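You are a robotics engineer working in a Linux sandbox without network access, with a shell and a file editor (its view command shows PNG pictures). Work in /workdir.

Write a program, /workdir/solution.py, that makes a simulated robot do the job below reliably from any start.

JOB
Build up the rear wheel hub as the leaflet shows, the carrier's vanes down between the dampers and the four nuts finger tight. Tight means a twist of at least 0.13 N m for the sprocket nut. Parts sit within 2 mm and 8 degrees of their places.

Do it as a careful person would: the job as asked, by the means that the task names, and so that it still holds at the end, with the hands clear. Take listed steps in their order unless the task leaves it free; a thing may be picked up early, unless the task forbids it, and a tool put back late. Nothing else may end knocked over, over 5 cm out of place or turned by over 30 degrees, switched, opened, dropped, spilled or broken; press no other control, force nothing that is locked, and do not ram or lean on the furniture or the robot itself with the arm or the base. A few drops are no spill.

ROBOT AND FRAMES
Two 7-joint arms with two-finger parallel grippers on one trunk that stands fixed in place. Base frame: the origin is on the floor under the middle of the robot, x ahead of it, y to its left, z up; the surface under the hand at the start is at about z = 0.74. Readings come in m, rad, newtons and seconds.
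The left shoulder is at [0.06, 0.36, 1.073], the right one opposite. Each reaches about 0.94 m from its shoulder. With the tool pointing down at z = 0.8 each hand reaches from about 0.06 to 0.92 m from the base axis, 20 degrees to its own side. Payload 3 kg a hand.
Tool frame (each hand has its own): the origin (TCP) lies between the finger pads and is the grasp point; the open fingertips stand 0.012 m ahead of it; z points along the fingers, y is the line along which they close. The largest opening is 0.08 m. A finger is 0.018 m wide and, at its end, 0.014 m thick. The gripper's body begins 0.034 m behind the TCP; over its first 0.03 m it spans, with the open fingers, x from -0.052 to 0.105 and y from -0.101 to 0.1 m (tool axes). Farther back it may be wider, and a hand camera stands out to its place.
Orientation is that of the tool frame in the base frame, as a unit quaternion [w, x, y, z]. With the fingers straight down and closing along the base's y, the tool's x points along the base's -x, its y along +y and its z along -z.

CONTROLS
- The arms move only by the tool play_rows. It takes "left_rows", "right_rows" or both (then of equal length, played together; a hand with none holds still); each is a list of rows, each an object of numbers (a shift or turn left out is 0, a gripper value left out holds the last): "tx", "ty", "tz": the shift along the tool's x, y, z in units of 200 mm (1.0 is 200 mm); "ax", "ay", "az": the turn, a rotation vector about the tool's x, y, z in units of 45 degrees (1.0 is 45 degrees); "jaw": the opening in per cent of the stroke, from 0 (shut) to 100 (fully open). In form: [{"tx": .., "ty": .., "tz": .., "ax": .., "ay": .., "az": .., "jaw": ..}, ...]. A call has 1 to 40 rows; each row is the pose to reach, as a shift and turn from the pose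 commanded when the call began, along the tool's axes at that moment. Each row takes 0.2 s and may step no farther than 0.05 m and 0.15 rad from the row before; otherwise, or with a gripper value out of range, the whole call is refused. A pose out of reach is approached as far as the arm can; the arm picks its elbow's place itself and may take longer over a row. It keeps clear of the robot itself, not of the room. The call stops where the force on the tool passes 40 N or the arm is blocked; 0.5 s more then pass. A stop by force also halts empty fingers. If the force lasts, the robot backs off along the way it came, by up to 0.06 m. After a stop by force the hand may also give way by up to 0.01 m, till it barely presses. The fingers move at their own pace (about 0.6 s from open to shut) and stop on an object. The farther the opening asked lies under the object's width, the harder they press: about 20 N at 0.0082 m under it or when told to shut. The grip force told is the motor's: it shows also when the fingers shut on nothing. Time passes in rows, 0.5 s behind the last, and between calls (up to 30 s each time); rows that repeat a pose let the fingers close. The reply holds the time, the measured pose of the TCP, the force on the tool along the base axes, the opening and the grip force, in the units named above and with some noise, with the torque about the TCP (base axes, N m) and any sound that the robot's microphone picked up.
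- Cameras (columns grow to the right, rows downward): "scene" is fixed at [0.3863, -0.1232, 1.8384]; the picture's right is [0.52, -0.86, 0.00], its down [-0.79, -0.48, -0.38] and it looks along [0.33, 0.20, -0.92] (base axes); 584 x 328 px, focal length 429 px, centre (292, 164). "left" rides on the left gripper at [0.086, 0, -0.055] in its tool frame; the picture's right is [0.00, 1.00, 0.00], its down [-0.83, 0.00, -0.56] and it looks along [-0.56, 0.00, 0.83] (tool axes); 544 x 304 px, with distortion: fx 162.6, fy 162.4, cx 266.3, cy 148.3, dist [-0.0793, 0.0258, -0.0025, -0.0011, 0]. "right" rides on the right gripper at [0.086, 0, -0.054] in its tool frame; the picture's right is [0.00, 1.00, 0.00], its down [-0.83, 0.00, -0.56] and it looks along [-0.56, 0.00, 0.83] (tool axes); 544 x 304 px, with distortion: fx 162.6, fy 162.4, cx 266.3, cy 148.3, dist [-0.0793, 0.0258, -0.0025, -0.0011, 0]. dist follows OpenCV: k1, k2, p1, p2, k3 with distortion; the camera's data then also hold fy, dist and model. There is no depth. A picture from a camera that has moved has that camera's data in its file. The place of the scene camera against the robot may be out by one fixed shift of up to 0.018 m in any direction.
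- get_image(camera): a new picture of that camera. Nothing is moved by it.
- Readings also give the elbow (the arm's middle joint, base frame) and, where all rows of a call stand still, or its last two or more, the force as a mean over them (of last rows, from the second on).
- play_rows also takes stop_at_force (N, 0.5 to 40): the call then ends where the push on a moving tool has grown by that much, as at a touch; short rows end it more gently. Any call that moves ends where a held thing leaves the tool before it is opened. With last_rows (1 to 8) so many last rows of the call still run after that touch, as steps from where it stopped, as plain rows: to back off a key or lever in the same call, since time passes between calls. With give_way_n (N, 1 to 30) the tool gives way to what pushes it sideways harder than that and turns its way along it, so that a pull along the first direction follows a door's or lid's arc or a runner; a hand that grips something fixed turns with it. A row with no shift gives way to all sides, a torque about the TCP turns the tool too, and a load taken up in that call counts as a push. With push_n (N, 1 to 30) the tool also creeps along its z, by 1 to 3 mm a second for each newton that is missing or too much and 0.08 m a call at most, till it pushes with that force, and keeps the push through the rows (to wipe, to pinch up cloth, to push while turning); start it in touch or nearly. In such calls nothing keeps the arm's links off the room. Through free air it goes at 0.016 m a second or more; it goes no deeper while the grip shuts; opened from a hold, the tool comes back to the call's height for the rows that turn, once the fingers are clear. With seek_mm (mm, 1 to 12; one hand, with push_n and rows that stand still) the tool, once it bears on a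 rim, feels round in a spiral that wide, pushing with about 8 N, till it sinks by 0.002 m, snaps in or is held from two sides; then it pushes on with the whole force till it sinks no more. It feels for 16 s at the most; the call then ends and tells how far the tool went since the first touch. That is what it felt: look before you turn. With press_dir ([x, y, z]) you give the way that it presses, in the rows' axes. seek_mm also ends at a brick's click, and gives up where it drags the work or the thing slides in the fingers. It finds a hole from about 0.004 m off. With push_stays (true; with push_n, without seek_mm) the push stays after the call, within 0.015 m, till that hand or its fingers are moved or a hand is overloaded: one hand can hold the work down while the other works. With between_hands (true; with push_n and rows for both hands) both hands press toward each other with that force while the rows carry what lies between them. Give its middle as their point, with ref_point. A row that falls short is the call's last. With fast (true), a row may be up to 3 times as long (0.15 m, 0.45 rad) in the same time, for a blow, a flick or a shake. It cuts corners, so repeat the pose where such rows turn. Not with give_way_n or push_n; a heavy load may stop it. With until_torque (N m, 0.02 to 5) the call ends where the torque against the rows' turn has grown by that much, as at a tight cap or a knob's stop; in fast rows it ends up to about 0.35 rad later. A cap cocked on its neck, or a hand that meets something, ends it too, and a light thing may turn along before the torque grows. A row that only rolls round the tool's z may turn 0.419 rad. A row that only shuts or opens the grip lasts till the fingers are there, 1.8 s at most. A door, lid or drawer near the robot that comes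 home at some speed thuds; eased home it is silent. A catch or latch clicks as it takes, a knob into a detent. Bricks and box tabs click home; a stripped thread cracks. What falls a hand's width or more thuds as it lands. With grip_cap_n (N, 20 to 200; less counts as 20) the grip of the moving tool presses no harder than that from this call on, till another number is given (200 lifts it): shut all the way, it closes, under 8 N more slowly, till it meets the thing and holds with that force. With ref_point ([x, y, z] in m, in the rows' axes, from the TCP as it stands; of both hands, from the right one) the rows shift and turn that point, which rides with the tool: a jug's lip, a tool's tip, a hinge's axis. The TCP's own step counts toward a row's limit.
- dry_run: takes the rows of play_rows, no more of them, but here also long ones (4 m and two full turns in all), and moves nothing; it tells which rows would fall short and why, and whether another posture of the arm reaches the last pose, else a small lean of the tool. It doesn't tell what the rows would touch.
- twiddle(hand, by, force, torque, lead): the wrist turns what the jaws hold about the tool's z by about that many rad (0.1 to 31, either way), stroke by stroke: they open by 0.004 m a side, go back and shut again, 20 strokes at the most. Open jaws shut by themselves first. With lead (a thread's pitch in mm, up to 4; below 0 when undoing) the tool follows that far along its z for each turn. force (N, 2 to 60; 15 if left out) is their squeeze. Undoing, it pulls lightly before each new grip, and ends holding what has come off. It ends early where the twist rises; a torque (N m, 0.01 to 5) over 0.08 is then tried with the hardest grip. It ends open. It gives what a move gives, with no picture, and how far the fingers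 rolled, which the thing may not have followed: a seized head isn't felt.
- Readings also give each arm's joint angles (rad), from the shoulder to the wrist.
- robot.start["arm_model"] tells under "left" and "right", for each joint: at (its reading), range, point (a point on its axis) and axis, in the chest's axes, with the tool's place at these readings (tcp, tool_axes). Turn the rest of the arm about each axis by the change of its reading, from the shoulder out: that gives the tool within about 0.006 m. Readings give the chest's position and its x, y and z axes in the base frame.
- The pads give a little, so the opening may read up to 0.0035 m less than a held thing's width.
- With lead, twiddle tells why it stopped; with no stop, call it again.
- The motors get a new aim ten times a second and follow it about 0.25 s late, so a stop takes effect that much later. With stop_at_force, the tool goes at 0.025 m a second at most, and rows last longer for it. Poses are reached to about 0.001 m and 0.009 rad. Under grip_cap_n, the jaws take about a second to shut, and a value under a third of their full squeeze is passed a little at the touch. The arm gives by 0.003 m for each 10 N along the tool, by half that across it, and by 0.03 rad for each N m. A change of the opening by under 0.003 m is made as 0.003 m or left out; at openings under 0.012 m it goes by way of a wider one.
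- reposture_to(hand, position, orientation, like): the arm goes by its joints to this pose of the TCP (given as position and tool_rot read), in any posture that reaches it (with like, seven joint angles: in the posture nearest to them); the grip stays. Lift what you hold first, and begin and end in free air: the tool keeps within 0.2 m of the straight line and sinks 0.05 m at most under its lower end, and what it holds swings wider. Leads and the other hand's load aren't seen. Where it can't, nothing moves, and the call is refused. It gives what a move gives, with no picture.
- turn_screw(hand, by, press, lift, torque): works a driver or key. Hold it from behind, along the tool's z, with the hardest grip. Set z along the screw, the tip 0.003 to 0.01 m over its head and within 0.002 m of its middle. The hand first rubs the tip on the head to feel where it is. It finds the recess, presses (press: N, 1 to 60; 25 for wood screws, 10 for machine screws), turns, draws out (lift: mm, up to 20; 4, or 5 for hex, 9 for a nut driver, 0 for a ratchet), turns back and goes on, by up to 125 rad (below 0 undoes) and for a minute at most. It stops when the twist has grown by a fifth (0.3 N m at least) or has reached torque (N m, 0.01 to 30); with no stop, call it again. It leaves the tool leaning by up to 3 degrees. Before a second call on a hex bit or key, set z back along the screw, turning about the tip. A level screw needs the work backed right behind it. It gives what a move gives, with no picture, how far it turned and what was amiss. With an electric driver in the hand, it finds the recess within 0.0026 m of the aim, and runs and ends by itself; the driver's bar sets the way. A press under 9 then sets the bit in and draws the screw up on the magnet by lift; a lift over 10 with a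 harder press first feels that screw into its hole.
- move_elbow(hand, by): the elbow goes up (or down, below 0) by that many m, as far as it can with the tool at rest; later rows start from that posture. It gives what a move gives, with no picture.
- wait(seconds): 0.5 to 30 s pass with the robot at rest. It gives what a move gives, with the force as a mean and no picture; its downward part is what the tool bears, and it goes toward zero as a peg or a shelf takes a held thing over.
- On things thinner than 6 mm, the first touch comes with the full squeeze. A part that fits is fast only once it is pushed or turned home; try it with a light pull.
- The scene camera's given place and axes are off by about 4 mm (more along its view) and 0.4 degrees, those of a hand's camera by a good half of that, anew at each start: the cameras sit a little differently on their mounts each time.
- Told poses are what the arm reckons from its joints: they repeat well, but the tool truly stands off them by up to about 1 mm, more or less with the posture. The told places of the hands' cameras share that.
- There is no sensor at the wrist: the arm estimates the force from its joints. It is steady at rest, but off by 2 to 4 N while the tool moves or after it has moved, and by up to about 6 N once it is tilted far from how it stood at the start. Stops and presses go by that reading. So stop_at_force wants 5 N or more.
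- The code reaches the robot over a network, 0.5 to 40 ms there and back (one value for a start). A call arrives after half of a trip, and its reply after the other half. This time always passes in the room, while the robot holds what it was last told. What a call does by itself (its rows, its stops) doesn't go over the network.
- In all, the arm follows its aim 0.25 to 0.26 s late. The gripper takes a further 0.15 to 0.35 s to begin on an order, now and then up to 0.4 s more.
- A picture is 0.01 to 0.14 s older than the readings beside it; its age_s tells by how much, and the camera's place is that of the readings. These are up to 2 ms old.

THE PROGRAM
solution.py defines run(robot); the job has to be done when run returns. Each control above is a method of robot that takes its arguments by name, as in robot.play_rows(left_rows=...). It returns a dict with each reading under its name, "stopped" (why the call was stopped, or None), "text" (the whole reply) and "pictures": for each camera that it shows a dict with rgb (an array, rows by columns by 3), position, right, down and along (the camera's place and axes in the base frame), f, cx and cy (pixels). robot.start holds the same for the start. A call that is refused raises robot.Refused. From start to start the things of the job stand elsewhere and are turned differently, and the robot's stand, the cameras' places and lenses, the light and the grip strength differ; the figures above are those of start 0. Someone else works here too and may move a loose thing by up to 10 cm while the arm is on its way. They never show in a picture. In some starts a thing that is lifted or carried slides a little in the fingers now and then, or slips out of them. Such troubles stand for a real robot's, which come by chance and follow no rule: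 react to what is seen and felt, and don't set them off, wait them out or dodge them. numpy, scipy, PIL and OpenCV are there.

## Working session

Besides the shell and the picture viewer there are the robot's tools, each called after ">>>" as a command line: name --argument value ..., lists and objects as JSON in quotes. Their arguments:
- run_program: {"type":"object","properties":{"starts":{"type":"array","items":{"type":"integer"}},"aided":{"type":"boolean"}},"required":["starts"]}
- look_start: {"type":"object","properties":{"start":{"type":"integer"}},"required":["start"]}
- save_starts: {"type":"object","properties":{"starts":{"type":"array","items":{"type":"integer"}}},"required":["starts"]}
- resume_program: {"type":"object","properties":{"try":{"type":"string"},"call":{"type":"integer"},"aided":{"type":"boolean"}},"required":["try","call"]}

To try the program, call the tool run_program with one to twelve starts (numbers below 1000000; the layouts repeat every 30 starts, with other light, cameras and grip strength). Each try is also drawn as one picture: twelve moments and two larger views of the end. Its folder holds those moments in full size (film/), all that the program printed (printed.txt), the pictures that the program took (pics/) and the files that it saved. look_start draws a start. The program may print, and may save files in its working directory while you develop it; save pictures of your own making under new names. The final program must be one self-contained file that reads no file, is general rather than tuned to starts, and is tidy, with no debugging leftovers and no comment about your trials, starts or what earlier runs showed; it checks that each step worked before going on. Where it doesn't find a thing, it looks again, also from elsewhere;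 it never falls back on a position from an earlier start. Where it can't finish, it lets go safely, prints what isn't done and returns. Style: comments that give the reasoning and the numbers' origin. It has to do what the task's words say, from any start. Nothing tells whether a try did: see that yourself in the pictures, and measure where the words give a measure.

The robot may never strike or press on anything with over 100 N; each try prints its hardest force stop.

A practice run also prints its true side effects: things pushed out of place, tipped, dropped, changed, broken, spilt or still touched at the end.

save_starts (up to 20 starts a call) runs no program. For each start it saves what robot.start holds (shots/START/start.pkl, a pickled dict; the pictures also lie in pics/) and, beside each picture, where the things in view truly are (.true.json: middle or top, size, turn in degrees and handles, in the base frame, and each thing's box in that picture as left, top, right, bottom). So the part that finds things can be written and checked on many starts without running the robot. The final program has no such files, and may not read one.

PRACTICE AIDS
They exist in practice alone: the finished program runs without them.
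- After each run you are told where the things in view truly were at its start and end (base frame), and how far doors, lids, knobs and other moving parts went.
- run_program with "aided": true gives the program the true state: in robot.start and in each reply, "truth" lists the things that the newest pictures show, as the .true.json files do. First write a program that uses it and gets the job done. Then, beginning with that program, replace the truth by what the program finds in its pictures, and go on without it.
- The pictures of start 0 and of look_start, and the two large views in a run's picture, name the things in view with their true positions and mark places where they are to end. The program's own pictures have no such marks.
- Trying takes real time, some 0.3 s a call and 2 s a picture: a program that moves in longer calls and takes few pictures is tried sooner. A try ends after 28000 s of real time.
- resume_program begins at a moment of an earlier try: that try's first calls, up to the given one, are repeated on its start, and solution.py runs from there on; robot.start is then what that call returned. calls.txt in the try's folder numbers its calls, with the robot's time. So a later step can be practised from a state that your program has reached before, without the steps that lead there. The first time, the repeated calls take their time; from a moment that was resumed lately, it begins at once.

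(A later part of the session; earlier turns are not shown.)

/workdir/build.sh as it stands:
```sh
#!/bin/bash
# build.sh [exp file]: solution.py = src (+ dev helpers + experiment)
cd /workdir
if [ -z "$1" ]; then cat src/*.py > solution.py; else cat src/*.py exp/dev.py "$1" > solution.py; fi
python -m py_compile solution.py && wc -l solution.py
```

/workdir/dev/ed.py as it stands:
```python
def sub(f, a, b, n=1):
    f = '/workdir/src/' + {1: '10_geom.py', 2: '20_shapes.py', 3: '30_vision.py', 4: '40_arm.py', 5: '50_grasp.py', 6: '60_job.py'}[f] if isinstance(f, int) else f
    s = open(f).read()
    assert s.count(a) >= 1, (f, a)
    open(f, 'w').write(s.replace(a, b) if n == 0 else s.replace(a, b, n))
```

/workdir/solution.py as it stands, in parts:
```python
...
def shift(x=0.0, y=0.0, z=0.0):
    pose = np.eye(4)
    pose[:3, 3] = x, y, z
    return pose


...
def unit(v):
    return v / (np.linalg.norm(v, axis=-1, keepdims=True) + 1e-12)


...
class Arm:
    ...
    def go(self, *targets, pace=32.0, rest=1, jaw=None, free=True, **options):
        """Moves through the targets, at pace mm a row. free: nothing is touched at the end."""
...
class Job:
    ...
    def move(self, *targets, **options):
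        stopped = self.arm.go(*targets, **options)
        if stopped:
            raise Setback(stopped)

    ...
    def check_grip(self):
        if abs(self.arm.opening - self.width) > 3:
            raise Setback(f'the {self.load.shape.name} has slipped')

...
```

```bash
cd /workdir && sed -n 286,528p src/60_job.py
```

```text
        self.lower(shift(z=-12) @ grasp, 2)
        self.move(shift(z=1) @ arm.aim, free=False)     # leaning on the hub would brake it
        self.drag(goal)
        return False

    def gauge(self, arm):
        """Calibrates an arm's camera all round the hub, and its heights by touching the hub's rim."""
        self.use(arm)
        self.calibrate(levelled(self.hub, arm.table + LOOKOUT)[:3, 3], (90, 0, -90, -180))
        yaw = arm.bearing_to(self.hub[:3, 3])
        rim = self.hub[:3, 3] - 62 * heading(yaw)
        self.travel(tool_at(rim + 75 * UP, yaw), 0)
        felt = self.feel(rim, yaw, 0, 15)
        if abs(felt - self.hub[2, 3]) > 12:
            raise Setback('the rim is not where it was seen')
        arm.mount = shift(z=self.hub[2, 3] - felt) @ arm.mount
        arm.table, self.hub = felt - HUB_HEIGHT, levelled(self.hub, felt)
        return True

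    def set_up(self):
        self.find_hub()
        start = self.hub[1, 3]
        self.persist('bring the hub within reach', self.pull_hub)
        trays = [(740, start + 280 * arm.sign) for arm in self.arms]      # to either side of where the hub was
        self.trays = {shape: trays[shape not in (DAMPER, WASHER, NUT)] for shape in HANDLING}
        self.hints = dict(self.trays)
        for arm, (x, y) in zip(self.arms, trays):
            self.persist('gauge the hub', lambda: self.gauge(arm))
            self.survey((x - 30, y), HANDLING)
            self.survey((x + 70, y), HANDLING)

    # ------------------------------------------------------------ taking a part

    def standing(self, but=None):
        """All that is known to stand about, as (shape, pose)."""
        return ([(shape, self.hub @ seat) for shape, seat in self.fitted]
                + [(part.shape, part.pose) for part in self.loose if part is not but])

    def posts(self, but=None):
        return [post for shape, pose in self.standing(but) for post in shape.posts_at(pose)]

    def seating(self, arm, shape, held, seat):
        """The easiest of the ways in which a held part can sit in this seat: its strain, and the part's pose on the hub."""
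        handling, axle = HANDLING[shape], self.posts()[:1] if shape is DAMPER else []

        def cost(pose):
            tool = self.hub @ pose @ shift(z=handling.release) @ inverse(held)
            # A nut is turned clockwise by half a turn from there.
            return strain(arm, tool, handling.wide, axle) + (shape is NUT) * abs(arm.roll(tool) - 90) / 10
        return min(((cost(pose), pose) for pose in alike(shape, seat)), key=lambda option: option[0])

    def parking(self, arm, part, held):
        """The easiest way to stand a held part on a free spot: its strain, and the tool's pose there.

        A part that is held on its side is turned up as far as the hand can lean, and then falls on its face.
        """
        shape, posts, options = part.shape, self.posts(but=part), []
        # A large part needs its own place, and the sprocket's stand suits no other.
        spots = [(kind, pose) for kind, pose in self.vacant if (kind is shape or not shape.large and kind is not SPROCKET)
                 and all(math.dist(pose[:2, 3], post[:2]) > post[2] + 0.7 * shape.radius for post in posts)]
        # In the middle of a tray the fingers are clear of its rim and of the hub.
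        spots.sort(key=lambda spot: apart(spot[1], part.pose) + 2 * math.dist(spot[1][:2, 3], self.trays[spot[0]]))
        level = wrapped(math.degrees(math.atan2(-held[0, 2], -held[2, 2])) - 10, 180) + 10
        for lean in {np.clip(level, *limits) for limits in ((-10, 25), (-20, 35), (-40, 45))}:
            for rank, (kind, pose) in enumerate(spots[:2]):
                for yaw in range(0, 360, 15):
                    tool = tool_at((0, 0, 0), yaw_of(pose) + yaw, lean)
                    tool = shift(*kind.foot(pose) - shape.foot(tool @ held)) @ tool
                    askew = min(lean_of(tool @ held), 180 - lean_of(tool @ held))
                    options.append((strain(arm, tool, HANDLING[shape].wide, posts) + 3 * rank + askew / 3 + max(0.0, askew - 40), tool))
        return min(options, key=lambda option: option[0], default=(math.inf, None))

    def plan(self, part, grasps, goal):
        """The easiest way to take the part and put it down, of which goal(arm, held) tells the strain."""
        posts, options = self.posts(but=part), []
        for arm in self.arms:
            for grasp, width, against in grasps:
                tool = part.pose @ grasp
                # A part that gives trouble may lie in a tight place: the fingers then open less, and try other ways round.
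                wide = width + 8 if part.misses % 3 == 2 else max(width + 12, HANDLING[part.shape].wide)
                tried = sum(math.exp(-abs(wrapped(tool_yaw(tool) - yaw, 180)) / 15) for yaw in part.blocked)
                cost = strain(arm, tool, wide, posts) + against + 30 * tried + arm.stretch(tool) / 200
                options.append(Plan(cost, part, arm, grasp, wide, width))
        best = Plan(math.inf, part)
        for plan in sorted(options, key=lambda plan: plan.cost)[:120]:
            if plan.cost < best.cost:
                plan.cost += goal(plan.arm, inverse(plan.grasp))[0]
                best = min(best, plan, key=lambda plan: plan.cost)
        return best

    def examine(self, part, views, span, steps):
        """Fits the part to the near pictures, on whatever it may be lying."""
        shape, eye, fits = part.shape, views[0].pose[:3, 3], []
        heights, sight = self.arm.table + np.array(shape.tops), part.pose[:3, 3] - eye
        for height in heights:
            pose = upright(eye + sight * (height - eye[2]) / sight[2], yaw_of(part.pose))
            fits.append(match(shape, turned(shape, pose, steps), views, span, RESTING))
        pose, share = max(fits, key=lambda fit: fit[1])
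        if share < shape.sure:
            self.loose.remove(part)
            self.decoys.append((shape, part.pose[:3, 3]))
            if part.share > shape.mark.sure + 0.1:      # a fainter one may never have been there
                self.hints[shape] = part.pose[:2, 3]
            self.recount(shape)
            if self.unseen(shape):
                self.stray = replace(part, pose=upright((*self.hints[shape], heights[0])), share=1.0)
            raise Setback(f'the {shape.name} is not where it was')
        # Its height is better known from the table's than from the pictures, and settles its place along the line of sight.
        height = heights[abs(heights - pose[2, 3]).argmin()]
        part.pose = levelled(refine(shape, levelled(pose, height), views, (5, 5, 0.3, 0.3, 0.3, 5))[0])

    def grip(self, plan, deeper, slack):
        """Lowers the fingers round the part and shuts them. The opening has to be within slack of the plan's."""
        part, arm, tool = plan.part, plan.arm, plan.part.pose @ plan.grasp
        name, blocked = part.shape.name, part.blocked
        part.blocked += (tool_yaw(tool),)
        # A tray's rim, or the table under a flat part, lets the fingertips down less far.
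        short = self.lower(shift(z=-deeper) @ tool)
        if short - deeper > HANDLING[part.shape].spare:
            raise Setback(f'the fingers met something by the {name}')
        if short > 1.5:
            self.move(at_least(arm.aim, arm.tool[2, 3] + 0.5), free=False)
        self.move(arm.aim, jaw=0, rest=0)
        if not max(plan.width - 1.5 - slack, 1) < arm.opening < plan.width + slack:
            raise Setback(f'the grip on the {name} is {arm.opening:.1f} wide')
        # The fingers centre the part between them; along the pads it stays where it was.
        miss = (inverse(arm.tool) @ tool)[:3, 3]
        part.blocked, self.hints[part.shape] = blocked, part.pose[:2, 3]
        self.load, self.held, self.width = part, shift(miss[0], 0, miss[2]) @ inverse(plan.grasp), arm.opening

    def take(self, plan):
        """Takes a part that stands level. Tells whether it was seen to sit in the fingers as planned."""
        part, arm, grasp = plan.part, plan.arm, plan.grasp
        part.misses += 1
        self.use(arm)
        # From a little beyond, the camera looks down more steeply, so an error in height tells less on the place.
        tool = part.pose @ grasp
        spots = [shift(*beyond * heading(tool_yaw(tool)) + over * UP) @ tool for beyond, over in ((40, 45), (20, 60), (0, 80))]
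        self.travel(next((spot for spot in spots if strain(arm, spot, STROKE, self.posts()) < plan.cost + 3), spots[-1]), STROKE)
        views = [arm.look()]
        self.examine(part, views, 12, 2)
        self.move(shift(z=25) @ part.pose @ grasp, jaw=plan.wide, rest=2)
        views.append(arm.look())
        self.examine(part, views, 3, 0)
        self.grip(plan, 0, 1.5)
        self.loose.remove(part)
        if part.shape is not WASHER:    # a washer would not lie level on its peg again
            self.vacant.append((part.shape, part.pose))
        seen = self.see_load(arm.look(), lifted=False)
        self.move(shift(z=20) @ arm.aim, pace=10, rest=0)
        return seen

    def put_down(self):
        """Stands the load on a free spot, and returns it."""
        part, arm = self.load, self.arm
        cost, tool = self.parking(arm, part, self.held)
        if cost == math.inf:
            tool = part.pose @ inverse(self.held)
        self.bring(shift(z=12) @ tool)
        self.lower(shift(z=-4) @ tool)
        self.load, pose = None, levelled(arm.tool @ self.held)
        arm.set_jaw(arm.opening + 12)
        return Part(part.shape, pose, laid=True)

    def fetch(self, shape, seat):
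        """Takes a part so that it can go into the seat."""
        goal = lambda arm, held: self.seating(arm, shape, held, seat)
        # Those next to the hub go first, since it grows into the hand's way.
        rank = lambda plan: plan.cost + 10 * plan.part.misses + min(apart(plan.part.pose, self.hub), 220) / 5
        plan = min((self.plan(part, HANDLING[shape].grasps(), goal) for part in self.candidates(shape)), key=rank)
        if plan.cost == math.inf or plan.part.misses > 3:
            self.loose.remove(plan.part)
            self.stray, plan.part.misses = plan.part, 6
            raise Setback(f'the {shape.name} lies awkwardly')
        if shape.large:     # it will hide most of the hub
            self.use(plan.arm)
            self.check_hub(tool_yaw(self.hub @ goal(plan.arm, inverse(plan.grasp))[1] @ plan.grasp))
        # A washer can hang aslant on its peg, and would then spring out of the fingers at the stud.
        if not self.take(plan) and shape is WASHER and not plan.part.laid:
            raise Setback('the washer is not level in the fingers')

    # ------------------------------------------------------------ fitting a part

    def check_grip(self):
        if abs(self.arm.opening - self.width) > 3:
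            raise Setback(f'the {self.load.shape.name} has slipped')

    def see_load(self, view, lifted=True):
        """Corrects the part's pose in the hand by a picture. Tells whether it was made out there.

        One picture can't tell a shift toward the camera from a drop. So the place along the pads is
        settled before the part is lifted, and what changes after that is taken for a slide downward.
        """
        self.check_grip()
        shape = self.load.shape
        frame = upright((view.tool @ self.held)[:3, 3], tool_yaw(view.tool))
        drops, level, down = (range(-2, 9), 0.05, 3) if lifted else ([0], 0.4, 0.3)
        spin = 2 if shape.large else 0.02       # the pads square a part with flat sides
        poses = [shift(z=-drop) @ inverse(frame) @ view.tool @ self.held for drop in drops]
        pose, share = match(shape, poses, [view.seen_from(frame)], 0, (level, level, down, 0.1, 0.3, spin))
        seen = share > 0.4      # a dark part may show too few of its edges between the dark fingers
        if seen:
            self.held = inverse(view.tool) @ frame @ pose
        return seen

    def over(self, seat, height, nearer=0.0):
        """The tool's pose that has the part this far over its seat, and so much nearer to the camera's side."""
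        tool = self.hub @ seat @ shift(z=height) @ inverse(self.held)
        return shift(*-nearer * heading(tool_yaw(tool))) @ tool

    def sight(self):
        """Looks at the part and at the hub under it. Tells whether the part was made out."""
        view = self.arm.look()
        seen = self.see_load(view)
        if not self.load.shape.large and not self.see_hub(view):
            raise Setback('the hub is not seen clearly')
        return seen

    def insert(self, seat):
        """Brings the part down to where it is let go."""
        arm, shape = self.arm, self.load.shape
        handling = HANDLING[shape]
        self.bring(self.over(seat, handling.entry + 8))
        # A picture tells least along its line of sight, so that is where further attempts are spread.
        for attempt, spread in enumerate((0.0, 0.7, -0.7)):
            # A washer that has met the stud's top may have tipped between the pads; under a firm push it would.
            if not self.sight() and attempt and shape is WASHER:
                raise Setback('the washer has tipped in the fingers')
            # Slowly while it finds its way on, then as fast as a guarded move goes.
            heights = handling.entry + 3, max(handling.entry - 8, handling.release), handling.release
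            start, first, goal = (self.over(seat, height, handling.nearer + spread) for height in heights)
            self.move(start, pace=10)
            arm.home_in(start, 0.4, 3)
            if self.lower(first, 2) > 1.8 and attempt and shape is not WASHER:
                arm.press(12, 1.0, seek_mm=3)
            if arm.tool[2, 3] - first[2, 3] < 1.8:
                # A large part goes in unseen, so it has to be felt landing.
                beyond = (handling.release + 5) * shape.large
                short = self.lower(shift(z=-beyond) @ goal) - beyond if first[2, 3] - goal[2, 3] > 1 else 0.0
                if beyond and short < 2.5 - beyond:
                    raise Setback(f'the hub is not under the {shape.name}')
                if short < 1.8:
                    return
```

```bash
cd /workdir && for s in 204 208; do echo == $s; cat runs/053_start$s/printed.txt | cut -c1-200 | tail -25; done; ls runs/053_start204
```

```text
== 204
Trying again to fit a bearing: DROP 80 at [ 641. -190.  850.]
Trying again to fit a damper: DROP 72 at [686. -54. 833.]
Trying again to fit a damper: DROP 80 at [669. -35. 839.]
Trying again to fit a damper: stopped in row 4 (right hand): the force on the tool changed by as much as was asked; the commanded pose now lies on the row's line, as far along as the tool got
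Trying again to fit a damper: the damper is not where it was
Trying again to fit a damper: DROP 86 at [658. -26. 834.]
bals().get('body_', _run)(robot)
    ~~~~~~~~~~~~~~~~~~~~~~~~~~~~^^^^^^^
  File "solution.py", line 1834, in body_
    job.persist(f'fit a {shape.name}', lambda: job.fit_next(shape) or (shape.name == upto and not drops[upto]), 80)
    ~~~~~~~~~~~^^^^^^^^^^^^^^^^^^^^^^^^^^^^^^^^^^^^^^^^^^^^^^^^^^^^^^^^^^^^^^^^^^^^^^^^^^^^^^^^^^^^^^^^^^^^^^^^^^^^
  File "solution.py", line 1658, in persist
    self.retrieve()
    ~~~~~~~~~~~~~^^
  File "solution.py", line 1603, in retrieve
    pose = self.track_down(part)
  File "solution.py", line 1559, in track_down
    fits.append(self.locate(shape, place, merit))
                ~~~~~~~~~~~^^^^^^^^^^^^^^^^^^^^^
  File "solution.py", line 1828, in limited
    if time.time() - T0 > LIMIT: raise Stuck('time limit of the experiment')
                                 ^^^^^^^^^^^^^^^^^^^^^^^^^^^^^^^^^^^^^^^^^^^
<run_path>.Stuck: time limit of the experiment

real 1953 s, sim 854 s, 339 calls, 86 looks
== 208
Trying again to fit a bearing: DROP 80 at [ 644. -189.  850.]
Trying again to fit a damper: DROP 72 at [688. -53. 832.]
Trying again to fit a damper: DROP 80 at [ 675. -183.  832.]
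Trying again to fit a damper: DROP 86 at [655. -24. 833.]
Trying again to fit a damper: stopped in row 2 (left hand): the force on the tool changed by as much as was asked; the commanded pose now lies on the row's line, as far along as the tool got
bals().get('body_', _run)(robot)
    ~~~~~~~~~~~~~~~~~~~~~~~~~~~~^^^^^^^
  File "solution.py", line 1834, in body_
    job.persist(f'fit a {shape.name}', lambda: job.fit_next(shape) or (shape.name == upto and not drops[upto]), 80)
    ~~~~~~~~~~~^^^^^^^^^^^^^^^^^^^^^^^^^^^^^^^^^^^^^^^^^^^^^^^^^^^^^^^^^^^^^^^^^^^^^^^^^^^^^^^^^^^^^^^^^^^^^^^^^^^^
  File "solution.py", line 1658, in persist
    self.retrieve()
    ~~~~~~~~~~~~~^^
  File "solution.py", line 1603, in retrieve
    pose = self.track_down(part)
  File "solution.py", line 1559, in track_down
    fits.append(self.locate(shape, place, merit))
                ~~~~~~~~~~~^^^^^^^^^^^^^^^^^^^^^
  File "solution.py", line 1828, in limited
    if time.time() - T0 > LIMIT: raise Stuck('time limit of the experiment')
                                 ^^^^^^^^^^^^^^^^^^^^^^^^^^^^^^^^^^^^^^^^^^^
<run_path>.Stuck: time limit of the experiment

real 1906 s, sim 966 s, 393 calls, 93 looks
calls.txt
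film
film.png
fits.pkl
log.pkl
pics
printed.txt
solution.py
states.pkl
trace.txt
```

```bash
cd /workdir && cat src/40_arm.py && cat src/50_grasp.py
```

```text
# ---------------------------------------------------------------- arms

DOWN = np.diag([-1.0, 1.0, -1.0, 1.0])      # fingers down, closing along y, camera on the robot's side
TIP = 12.0          # the fingertips stand this far ahead of the TCP
STROKE = 80.0
TABLE = 740.0       # as the task tells it; each arm then feels for it


def tool_at(position, yaw, tilt=0.0):
    """A tool pose. The tilt is about the closing line and swings the fingers away from the camera's side."""
    return upright(position, yaw) @ turn(y=-tilt) @ DOWN


def tool_yaw(pose):
    return math.degrees(math.atan2(-pose[0, 1], pose[1, 1]))


class Arm:
    """One arm with its gripper and its camera."""

    def __init__(self, robot, side):
        self.robot, self.side = robot, side
        self.sign = 1 if side == 'left' else -1
        self.shoulder = np.array([60.0, 360.0 * self.sign, 1073.0])
        self.read(robot.start)
        self.aim, self.aim_doubt = self.tool.copy(), 1.0
        self.told_mount = inverse(self.tool) @ self.camera_pose(robot.start['pictures'][side])
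        self.mount = self.told_mount.copy()
        self.table = TABLE      # the table's height as this arm reckons it
        self.parked = False

    def read(self, reply):
        value = lambda name: np.array(reply[f'{self.side}_{name}'], float)
        self.tool = shift(*1000 * value('position'))
        self.tool[:3, :3] = Rotation.from_quat(np.roll(value('tool_rot'), -1)).as_matrix()
        self.force, self.opening = value('force'), 1000 * float(value('opening'))
        self.joints = np.degrees(value('joint angles'))
        self.reply = reply

    @staticmethod
    def camera_pose(picture):
        pose = shift(*1000 * np.array(picture['position']))
        axes = np.column_stack([picture['right'], picture['down'], picture['along']])
        pose[:3, :3] = Rotation.from_matrix(axes).as_matrix()
        return pose

    def look(self):
        picture = self.robot.get_image(camera=self.side)['pictures'][self.side]
        tool = self.camera_pose(picture) @ inverse(self.told_mount)     # its axes are told more finely than the tool's
        tool[:3, 3] = self.tool[:3, 3]
        half = self.opening / 2
        fingers = [block(box(-11, 11, half - 2, half + 30), -40, TIP + 1), block(box(-11, 11, -half - 30, 2 - half), -40, TIP + 1)]
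        view = View(picture, tool @ self.mount, [carry_solid(tool, finger) for finger in fingers])
        view.tool = tool
        return view

    def bearing_to(self, position):
        return math.degrees(math.atan2(position[1] - self.shoulder[1], position[0] - self.shoulder[0]))

    def roll(self, pose):
        """How far the last joint would be from the middle of its range (which spans 164 degrees either way)."""
        return wrapped(tool_yaw(pose) - self.bearing_to(pose[:3, 3]) + 45 * self.sign)

    def stretch(self, pose):
        """Distance from shoulder to wrist, which lies 207 behind the TCP and 88 to the side. The arm is straight at 719."""
        arm = pose[:3, 3] - 207 * pose[:3, 2] - self.shoulder
        along = arm @ pose[:3, 2]
        return math.hypot(along, math.sqrt(arm @ arm - along ** 2) - 88)

    def within_reach(self, pose, stretch=700):
        """The pose, drawn toward the shoulder if it lies too far out."""
        while self.stretch(pose) > stretch:
            pose = shift(*-2 * heading(self.bearing_to(pose[:3, 3]))) @ pose
        return pose

    def play(self, poses, jaw=None, **options):
        """One call through these poses. Returns why it was stopped, or None."""
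        rows = []
        for pose in poses:
            step = inverse(self.aim) @ pose
            row = dict(zip(('tx', 'ty', 'tz', 'ax', 'ay', 'az'), map(float, [*step[:3, 3] / 200, *rotation_vector(step) / 45])))
            rows.append(row if jaw is None else {**row, 'jaw': float(np.clip(100 * jaw / STROKE, 0, 100))})
        self.read(self.robot.play_rows(**{self.side + '_rows': rows}, **options))
        self.aim_doubt += (0.003 * np.linalg.norm(poses[-1][:3, 3] - self.aim[:3, 3])) ** 2 + 0.01
        self.aim = poses[-1].copy()
        if self.reply['stopped'] or 'push_n' in options or 'give_way_n' in options:
            self.lose_aim()
        return self.reply['stopped']

    def lose_aim(self):
        """After a stop or a press the commanded pose lies off the measured one by what the arm gives."""
        along = self.tool[:3, 2]
        self.aim, self.aim_doubt = shift(*0.5 * along * max(0.0, -self.force @ along)) @ self.tool, 2.0

    def correct_aim(self):
        """Rows count from the commanded pose, which isn't told. In free air the tool stands within
        about 0.5 of it, so the reading corrects the running estimate."""
        miss = difference(self.tool, self.aim)
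        gain = 1.0 if np.linalg.norm(miss[:3]) > 5 else self.aim_doubt / (self.aim_doubt + 0.25)
        self.aim, self.aim_doubt = nudged(self.aim, gain * miss), self.aim_doubt * (1 - gain)

    def path(self, start, target, pace):
        """Poses on the straight way to the target, with the wrist turning the way round that its range allows."""
        first, last = tool_yaw(start), tool_yaw(target)
        spin = wrapped(last - first)
        if abs(spin) > 20:
            whole = self.roll(target) - self.roll(start) + self.bearing_to(target[:3, 3]) - self.bearing_to(start[:3, 3])
            spin += 360 * round((whole - spin) / 360)
        leaning = turn(z=-first) @ start
        swing = rotation_vector(turn(z=-last) @ target @ inverse(leaning))
        way = target[:3, 3] - start[:3, 3]
        count = max(1, math.ceil(np.linalg.norm(way) / pace), math.ceil(math.hypot(spin, *swing) / 8))
        poses = []
        for share in np.arange(1, count + 1) / count:
            poses.append(turn(z=first + share * spin) @ turn(*share * swing) @ leaning)
            poses[-1][:3, 3] = start[:3, 3] + share * way
        # A leaning hand swings its wrist outward as it turns.
        farthest = max(708, self.stretch(start), self.stretch(target)) + 1
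        return [self.within_reach(pose, farthest) for pose in poses]

    def go(self, *targets, pace=32.0, rest=1, jaw=None, free=True, **options):
        """Moves through the targets, at pace mm a row. free: nothing is touched at the end."""
        poses = [self.aim]
        for target in targets:
            poses += self.path(poses[-1], target, pace)
        poses = poses[1:] + [poses[-1]] * rest
        while poses:
            count = 1      # a rotation vector tells turns of under 180 degrees only
            while count < min(40, len(poses)) and np.linalg.norm(rotation_vector(inverse(self.aim) @ poses[count])) < 165:
                count += 1
            stopped = self.play(poses[:count], jaw, **options)
            if stopped:
                return stopped
            poses = poses[count:]
        if free and rest:
            self.correct_aim()
        return None

    def home_in(self, target, within=0.3, tries=5):
        """The joints move in steps of about a millimetre at the tool, so it takes some tries to stand right on a pose."""
        for _ in range(tries):
            miss = difference(target, self.tool)
            if np.linalg.norm(miss[:2]) < within and abs(miss[2]) < 1 and np.linalg.norm(miss[3:]) < 0.5:
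                return
            self.go(nudged(self.aim, miss), rest=0)

    def set_jaw(self, opening, **options):
        return self.play([self.aim], opening, **options)

    def press(self, force, seconds, **options):
        """Creeps along the fingers till the tool pushes with this force."""
        return self.play([self.aim] * round(seconds / 0.2), push_n=force, **options)


def fit_mount(arm, views, hub):
    """Finds how the camera truly sits on the hand, from views of the hub all round.

    Each view alone puts the hub somewhere else; the mount is what makes them agree.
    Returns the hub's pose, or None if it isn't there in all of them.
    """
    normal = np.diag(1 / np.array([20, 20, 20, 1, 1, 10, 2, 2, 2, 0.3, 0.3, 0.3]) ** 2)
    pull = np.zeros(12)
    for view in views:
        poses = [shift(z=z) @ pose for z in range(-12, 13, 4) for pose in turned(HUB, hub, 1)]
        seen = identify(HUB, poses, [view], 12, (10, 10, 10, 0.5, 0.5, 10))
        if seen is None:
            return None
        points, gradient, offset, _ = edge_equations(view, HUB, seen, (), 1.2)
        part = motion_rows(points, gradient, seen[:3, 3])
        camera = -motion_rows(points, gradient, view.pose[:3, 3]) @ np.kron(np.eye(2), view.tool[:3, :3])
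        rows = np.hstack([part, camera])
        normal += rows.T @ rows
        pull += rows.T @ (offset + part @ difference(seen, hub))
    step = np.linalg.solve(normal, pull)
    arm.mount = nudged(arm.mount, step[6:])
    for view in views:
        view.pose = view.tool @ arm.mount
    return nudged(hub, step[:6])


# ---------------------------------------------------------------- grips

@dataclass(eq=False)
class Handling:
    """How a part is held and put in its seat. Heights count from where it is when seated."""
    grips: list         # (position, yaw) of the tool on the part, and the opening that this grip reads
    wide: float         # the opening with which the fingers go round it
    entry: float        # under this height it may meet the axle, a stud or its neighbours
    release: float      # it is let go here, where it is well guided and the hand is still clear
    probe: tuple        # the opening with which the fingertips then feel it, and how far over its top
    tilt: float = 35.0  # how far the hand may lean while it seats it
    spare: float = 3.5  # the grip still holds when the fingertips come to rest this much higher
    nearer: float = 0.0  # it goes in most readily this far on the camera's side of where the seat is seen

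    def grasps(self):
        """Poses of the tool on the part, each with its opening and with what is against it."""
        return [(tool_at(position, yaw, lean), width, 0.0) for position, yaw, width in self.grips
                for lean in np.arange(-self.tilt, self.tilt + 1, 5)]

    def rough_grasps(self, shape, pose):
        """The same for a part that lies anyhow. The fingers close on a level line, and square the part as they do."""
        lines = [((x, y, max(z - TIP, -shape.depth / 2)), heading(yaw + 90), width) for (x, y, z), yaw, width in self.grips]
        lines += [((0, 0, -shape.depth / 2), side * UP, shape.depth) for side in (1, -1)]
        outline = carry(pose, np.vstack([shape.edges[:, :3], shape.edges[:, :3] * (1, 1, -1) - shape.depth * UP]))
        grasps = []
        for tips, across, width in lines:
            tips, (x, y, z) = carry(pose, tips), pose[:3, :3] @ across
            skew, yaw = math.degrees(math.asin(min(abs(z), 1))), math.degrees(math.atan2(-x, y))
            if not shape.large:     # the fingers go round all of it
                reach = (outline - tips) @ heading(yaw + 90)
                tips, width = tips + heading(yaw + 90) * (reach.max() + reach.min()) / 2, max(width, np.ptp(reach))
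            if skew > (12 if shape.large else 35):
                continue
            for lean in (-55, *range(-50, 41, 10)):
                # Leaning fingers meet the ground with a corner, but they get hold of a tall part from farther away.
                lowest = shape.foot(pose)[2] + heading(abs(lean)) @ (TIP, 9, 0)
                for short in np.arange(0, 6 + shape.depth * (0.25 + abs(lean) / 140), 5):
                    tool = at_least(tool_at(tips, yaw, lean) @ shift(z=-TIP - short), lowest)
                    grasps.append((inverse(pose) @ tool, width, skew / 3 + short))
        return grasps


def all_round(height, width, step=15, start=0):
    return [((0, 0, height), yaw, width) for yaw in range(start, 360, step)]


HANDLING = {
    # The palm would meet the axle before the bearing is down, and the fingertips can't reach it there.
    BEARING: Handling(all_round(3, 34.3), 48, 68, 18, None, spare=6.5),
    # One pad lies on a slanting side and the other on the wide end's corner, so the wedge can't squirt out.
    # The grip by its ends is of no use next to the axle, but serves to move it aside.
    DAMPER: Handling([((6.9, -2.9 * side, 6), 22.5 * side + flip, 34.3) for side in (1, -1) for flip in (0, 180)]
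                     + all_round(6, 27, 180, 90), 48, 24.5, 9, (0, 0), tilt=15, nearer=0.7),
    # These two are taken by the boss and through the windows, between the studs.
    CARRIER: Handling(all_round(15, 38.6, 90, 45), 58, 68.5, 0, (20, 20), tilt=10),
    SPROCKET: Handling(all_round(3, 59.7, 90, 45), 78, 44.5, 3, (48, 0), tilt=15),
    WASHER: Handling(all_round(7, 21.1), 38, 15, 5.8, (14, 0), tilt=25),
    # A nut is screwed on by the wrist, so it has to sit square in the hand. It goes 3 onto the stud's plain tip.
    NUT: Handling(all_round(3.5, 16.5, 60), 33, 12.5, 9.2, (13.5, 0), tilt=0),
    COLLAR: Handling(all_round(3, 25.3), 40, 23.5, 10, (18, 0), spare=6.5),
}


def hand_outline(opening):
    """Points on the fingers, the palm and the camera, in the tool's frame."""
    fingers = [(x, side * (opening / 2 + y), z) for x in (-9, 0, 9) for side in (1, -1)
               for y, z in ((0, TIP), (14, TIP), (19, -12), (26, -34))]
    palm = [(x, y, z) for x, z in ((-32, -60), (-22, -34), (0, -34), (22, -34), (32, -60)) for y in range(-100, 101, 10)]
    bulge = [(x, y, -45) for x in (-42, -52) for y in range(-30, 31, 10)]
    camera = [(x, y, -33 if x < 70 else -40) for x in range(35, 106, 10) for y in range(-24, 25, 8)]
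    return np.array(fingers + palm + bulge + camera, float)


def clearance(points, posts, table):
    """The least room between these points and upright cylinders (x, y, radius, top) or the leaflet."""
    posts = np.array(posts, float).reshape(-1, 4)
    beside = np.linalg.norm(points[:, None, :2] - posts[:, :2], axis=-1) - posts[:, 2]
    from_posts = np.maximum(beside, points[:, 2:] - posts[:, 3]).min(initial=math.inf)
    from_leaflet = (BENCH[1] + 10 + 0.2 * (points[:, 2] - table) - points[:, 0]).min()      # it leans back
    return min(from_posts, from_leaflet)


def strain(arm, tool, opening, posts):
    """How awkward a pose of the hand is; infinite where it can't be had."""
    if abs(arm.roll(tool)) > 150 or arm.stretch(tool) > 712:
        return math.inf
    points = carry(tool, hand_outline(opening))
    # The trays' rims stand 17 high. The fingers feel their own way past them; the hand's body should keep over them.
    room, height = clearance(points, posts, arm.table), points[24:, 2].min() - arm.table
    if room < 0 or height < 4:
        return math.inf
    askew = abs(wrapped(tool_yaw(tool) - arm.bearing_to(tool[:3, 3])))
    cramped = max(0.0, 8 - room, 25 - height) + 20 * (height < 17)
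    return askew / 90 + lean_of(tool @ DOWN) / 5 + max(0.0, arm.stretch(tool) - 695) / 3 + cramped


def alike(shape, pose):
    """All poses in which the part would sit in the same way."""
    return [pose @ turn(z=angle) for angle in np.arange(0, 360, shape.period or 15)]
```

```bash
cd /workdir && grep -n -B12 -A14 "force on the tool changed" runs/053_start204/trace.txt | cut -c1-190 | tail -60; echo ======; grep -n -B12 -A14 "Trying again.*force on the tool changed" runs/053_start208/trace.txt | cut -c1-190 | tail -40
```

```text
385-  r c231 t580.7 n16 [660.6 -18.  869. ] y29.7 err [ 0.2  0.2 -0.8] F [-0.7 -1.8  0.7] op 80.0/0   
386- look 62 look_around call 232
387-  r c233 t581.6 n2 [660.3 -18.4 924.7] y29.7 err [-0.2 -0.3  0.2] F [-0.6 -0.4 -0.9] op 80.0/0   
388-  r c234 t585.4 n16 [659.8 -18.6 861.5] y119.6 err [-0.6 -0.4  0.6] F [-0.7 -1.7  0.6] op 80.0/0   
389- look 63 look_around call 235
390-  r c236 t586.5 n2 [660.  -18.3 924.4] y119.6 err [-0.1  0.1 -0.1] F [-0.8 -0.4 -0.8] op 80.0/0   
391-  r c237 t590.2 n16 [660.4 -18.3 869.5] y-150.3 err [ 0.  -0.1 -0.3] F [-1.4 -1.9  1.1] op 80.0/0   
392- look 64 look_around call 238
393-   fit#584 damper tumbled 61 [660. -18. 754.] -> [660.4 -18.1 753.5] lean 90 q 0.54
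394-   rough plan cost 37.3 right [663. -18. 764.] yaw 81 lean 30 width 36.1 wide 48
395-  r c239 t601.3 n2 [660.9 -18.3 924.6] y-150.3 err [ 0.5 -0.1  0.1] F [-0.2 -1.4 -1. ] op 80.0/0   
396-  r c240 t606.6 n24 [662.7 -18.5 794. ] y81.6 err [ 0.1 -0.1  0.1] F [-0.6 -2.3  1.4] op 48.1/0   
397:  r c241 t610.0 n14 [662.7 -18.1 759. ] y81.6 err [0.1 0.3 1.1] F [-0.2 -2.4  4.2] op 47.8/0 {'stop_at_force': 7} stopped in row 14 (right hand): the force on the tool changed by as much
398-   lower -> 1.06
399-  r c242 t611.7 n1 [663.6 -17.9 762.5] y81.4 err [1.  0.8 4.6] F [-2.6 -2.7  6.1] op 30.1/36   
400:  r c243 t613.0 n4 [665.2 -11.9 764. ] y81.4 err [-0.2 -6.1  4.1] F [-0.4 -1.2  3.3] op 29.2/33 {'stop_at_force': 10} stopped in row 4 (right hand): the force on the tool changed by as m
401:>>> Trying again to fit a damper: stopped in row 4 (right hand): the force on the tool changed by as much as was asked; the commanded pose now lies on the row's line, as far along as the
402-  r c244 t619.2 n26 [688.6  46.5 784.5] y-46.9 err [-0.  -0.4 -0.4] F [-0.2 -1.6  1.9] op 28.5/30   
403-  r c245 t621.2 n7 [688.5  46.5 768. ] y-46.9 err [-0.1 -0.4 -0.9] F [ 0.  -1.3  1.3] op 28.5/30 {'stop_at_force': 7}  
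404-   lower -> -0.92
405-  r c246 t622.1 n1 [688.5  46.5 768. ] y-46.9 err [-0.1 -0.2 -0.5] F [ 0.  -1.2  1.6] op 40.5/0   
406-  r c247 t623.2 n1 [688.5  46.5 768. ] y-46.9 err [-0.1 -0.2 -0.5] F [ 0.  -1.2  1.6] op 50.6/0   
407-  r c248 t624.9 n6 [688.9  47.2 902.2] y-46.9 err [ 0.3  0.5 -0.3] F [-0.9 -0.8 -1. ] op 50.6/0   
408-  r c249 t628.0 n13 [ 641.5 -109.4  903.4] y23.3 err [ 0.5 -0.   0.9] F [-0.1 -1.3  0.6] op 79.6/0   
409- look 65 check_hub call 250
410-   fit#585 hub see_hub [65] [ 640.87 -109.52  807.54] yaw -7.48 lean [-0.15  0.21] q 0.75
411-== fit damper [ 41. -17.   9.] call 250 real 1537 loose hub0 bea0 dam7 car1 spr1 was4 nut4 col1
412-  r c251 t633.9 n20 [657.  -11.3 903.2] y-177.3 err [ 0.4 -0.2  0.6] F [-0.5 -2.  -0.6] op 79.6/0   
413-  r c252 t636.7 n11 [660.5  13.5 803.6] y-137.2 err [0.  0.  0.1] F [-0.4 -1.8  2.1] op 79.6/0   
414- look 66 take call 253
415-   fit#586 damper examine [66] [683.85  51.6  768.63] yaw -133.60 lean [-0.02 -0.01] q 0.23
--
468- look 74 sight call 277
469-   fit#652 damper see_load [74] [ 0.   -0.01 -0.  ] yaw 157.50 lean [-0.03 -0.14] q 0.43
470-   fit#653 hub see_hub [74] [ 640.47 -109.67  807.46] yaw -7.56 lean [ 0.45 -0.3 ] q 0.67
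471-  r c278 t695.8 n2 [ 684.1 -136.7  850.8] y172.4 err [0.4 0.2 0.2] F [-1.4 -1.2  0.5] op 33.1/37   
472-  r c279 t696.6 n1 [ 684.  -136.7  850.8] y172.4 err [0.5 0.3 0.3] F [-1.4 -1.1  0.5] op 33.1/37   
473-  r c280 t698.5 n7 [ 683.9 -136.6  839.5] y172.4 err [ 0.2  0.3 -0.1] F [-0.7 -1.9  2.6] op 33.1/37 {'stop_at_force': 7}  
474-   lower -> -0.10
475-  r c281 t699.8 n4 [ 683.9 -136.6  832.6] y172.4 err [0.2 0.3 0.5] F [-1.2 -0.8  2.1] op 33.1/37 {'stop_at_force': 7}  
476-   lower -> 0.50
477-  r c282 t700.7 n1 [ 683.9 -136.6  832.6] y172.4 err [0.1 0.2 0.4] F [-1.2 -0.8  2.4] op 44.2/0   
478-  r c283 t701.6 n2 [ 678.6 -132.5  840.5] y172.4 err [ 0.  -0.8  0.1] F [-0.4 -1.5 -0.9] op 44.2/0   
479-  r c284 t703.5 n4 [ 678.7 -132.4  840.5] y172.4 err [ 0.1 -0.7  0.1] F [-0.4 -1.4 -0.7] op 0.0/27   
480:  r c285 t706.0 n14 [ 678.5 -132.   828.4] y172.4 err [-0.1 -0.3 12. ] F [-1.  -2.   2.5] op 0.0/27 {'stop_at_force': 7} stopped in row 9 (right hand): the force on the tool changed by a
481:  r c286 t707.1 n7 [ 678.4 -131.9  828.4] y172.4 err [-0.2 -0.2 12. ] F [-0.9 -2.1  2. ] op 0.0/28 {'stop_at_force': 7} stopped in row 3 (right hand): the force on the tool changed by as
482-   lower -> 12.00
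483-   feel -> 0.00
484-== fit damper [17. 41.  9.] call 286 real 1649 loose hub0 bea0 dam6 car1 spr1 was4 nut4 col1
485-  r c287 t708.8 n3 [ 678.7 -132.6  902.9] y172.4 err [ 0.3 -0.7  0.4] F [-1.  -1.1  0.2] op 0.0/28   
486-  r c288 t713.5 n21 [ 603.3 -465.2  946.2] y7.7 err [-0.3 -1.  -1.6] F [ 0.3 -0.4  0.1] op 79.8/0   
487-  r c289 t714.8 n4 [ 600.3 -480.7  949. ] y-0.0 err [ 0.3 -0.7 -1. ] F [-0.3 -0.1 -0.4] op 79.8/0   
488-  l c290 t720.4 n25 [597.  228.9 819.1] y-157.2 err [ 0.1  0.2 -0.2] F [ 0.7 -0.2  1.3] op 79.6/0   
489- look 75 take call 291
490-   fit#654 damper examine [75] [627.81 250.37 768.87] yaw 0.42 lean [0.04 0.05] q 0.99
491-   fit#655 damper examine [75] [627.52 250.33 768.12] yaw 0.57 lean [-0.06  0.05] q 0.99
492-   fit#656 damper examine [75] [627.67 250.35 768.5 ] yaw 0.49 lean [-0.01  0.05] q 0.99
493-  l c292 t722.0 n4 [634.7 247.6 800.1] y-157.2 err [0.1 0.1 0.6] F [ 0.3 -0.3  1.1] op 47.6/0   
494- look 76 take call 293
495-   fit#657 damper examine [75, 76] [627.81 250.13 768.31] yaw 0.17 lean [0.03 0.04] q 0.97
======
520-   fit#545 damper tumbled 81 [658. -14. 762.] -> [658.4 -16.2 757.5] lean 49 q 0.60
521-   rough plan cost 21.8 left [658.  -4. 768.] yaw -77 lean 20 width 40.5 wide 53
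522-  r c342 t822.7 n2 [657.3 -14.2 924.5] y-150.1 err [-0.4 -0.1  0.3] F [ 0.2 -0.1  0.7] op 79.7/0   
523-  r c343 t827.5 n21 [ 612.4 -376.6  944. ] y46.5 err [-0.4 -0.1 -0.3] F [-0.2  0.8  1.1] op 79.7/0   
524-  r c344 t829.8 n9 [ 600.1 -480.2  949.6] y0.2 err [ 0.1 -0.2 -0.4] F [ 0.2 -0.1  0.5] op 79.7/0   
525-  l c345 t834.7 n22 [656.3  -3.4 795.3] y-77.2 err [-1.8  0.5 -2.2] F [ 1.1 -0.2 -3.3] op 53.0/0   
526-  l c346 t837.7 n13 [658.1  -3.7 767.3] y-77.5 err [-0.   0.2  5.8] F [ 1.5 -1.3 -2.3] op 53.0/0 {'stop_at_force': 7} stopped in row 12 (left hand): the force on the tool changed by as m
527-  l c347 t838.7 n3 [658.4  -3.5 767.3] y-77.4 err [0.3 0.4 5.8] F [ 1.6  0.4 -2.8] op 53.0/0 {'stop_at_force': 7} stopped in row 3 (left hand): the force on the tool changed by as much a
528-   lower -> 5.76
529-  l c348 t839.6 n2 [658.5  -3.6 767.3] y-77.4 err [ 0.1 -0.1 -0.5] F [ 1.6  0.5 -2.7] op 53.0/0   
530-  l c349 t841.3 n1 [659.1  -3.2 769.2] y-77.2 err [0.7 0.3 1.4] F [1.5 1.5 0.1] op 29.8/23   
531-  l c350 t842.3 n4 [6.593e+02 2.000e-01 7.721e+02] y-77.3 err [-1.1 -8.4  2.3] F [-3.2  4.3  4.9] op 18.6/24 {'stop_at_force': 10} stopped in row 2 (left hand): the force on the tool cha
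532:>>> Trying again to fit a damper: stopped in row 2 (left hand): the force on the tool changed by as much as was asked; the commanded pose now lies on the row's line, as far along as the 
533-  l c351 t843.9 n1 [659.1   0.  771.9] y-77.4 err [-0.5  0.9  2.8] F [ 2.9  0.2 -2.8] op 29.1/0   
534-  l c352 t845.6 n6 [659.8  -2.7 900.9] y-77.4 err [ 0.2 -1.8 -1.1] F [ 2.3 -1.7 -2. ] op 29.1/0   
535-  l c353 t846.3 n1 [659.7  -2.4 922.8] y-77.5 err [-0.1  0.1 -1.2] F [ 2.1  0.  -3.7] op 29.1/0   
536-  l c354 t850.6 n19 [600.9 480.  950.4] y-0.2 err [0.9 0.  0.4] F [ 1.8 -1.1 -2.4] op 80.0/0   
537-  r c355 t855.0 n19 [659.1 -13.  859.9] y-59.8 err [-0.7 -0.3 -0.7] F [-0.5  0.5  1.4] op 79.7/0   
538- look 85 look_around call 356
539-  r c357 t856.1 n3 [659.2 -12.7 924. ] y-59.9 err [ 0.   0.3 -0.2] F [-0.9 -0.8  1. ] op 79.7/0   
540-  r c358 t859.8 n16 [660.4 -12.1 860.7] y30.3 err [0.6 0.6 0.1] F [-0.1  0.2  1.8] op 79.7/0   
541- look 86 look_around call 359
542-  r c360 t860.9 n2 [659.5 -11.9 924.9] y30.3 err [-0.7  0.5  0.7] F [-2.   0.4  1.2] op 79.7/0   
543-  r c361 t864.6 n16 [659.  -12.3 860.4] y119.9 err [-0.8  0.4 -0.2] F [-0.2  0.1  1.8] op 79.7/0   
544- look 87 look_around call 362
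545-  r c363 t865.6 n2 [660.  -12.3 924.4] y119.9 err [0.6 0.2 0.2] F [-1.1 -1.1 -0.9] op 79.7/0   
546-  r c364 t869.3 n16 [660.3 -12.5 860.7] y-150.2 err [0.5 0.2 0.1] F [-1.2 -0.6  1.8] op 79.7/0   
```

```bash
cd /workdir/dev && cat > e_.py <<'EOF'
from ed import sub
sub(6, """            self.move(shift(*overhang * unit(np.array([x, y])), 2) @ self.arm.aim, pace=5, stop_at_force=10)
""", """            self.arm.go(shift(*overhang * unit(np.array([x, y])), 2) @ self.arm.aim, pace=5, stop_at_force=10)
            self.check_grip()
""")
EOF
python e_.py && cd .. && ./build.sh && python -m pyflakes solution.py 2>/dev/null; awk 'length>140' solution.py | wc -l; head -40 solution.py; cp -r src src_054
```

```text
1704 solution.py
0
import copy
import math
from dataclasses import dataclass, replace

import cv2
import numpy as np
from scipy.ndimage import maximum_filter
from scipy.spatial.transform import Rotation

# All lengths are in mm and all angles in degrees; poses are 4 x 4 matrices.

UP = np.array([0.0, 0.0, 1.0])


# ---------------------------------------------------------------- poses

def shift(x=0.0, y=0.0, z=0.0):
    pose = np.eye(4)
    pose[:3, 3] = x, y, z
    return pose


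def turn(x=0.0, y=0.0, z=0.0):
    """The pose that turns by this rotation vector."""
    pose = np.eye(4)
    pose[:3, :3] = Rotation.from_rotvec([x, y, z], degrees=True).as_matrix()
    return pose


def upright(position, yaw=0.0):
    return shift(*position) @ turn(z=yaw)


def inverse(pose):
    return np.linalg.inv(pose)


def carry(pose, points):
    return np.asarray(points, float) @ pose[:3, :3].T + pose[:3, 3]
```

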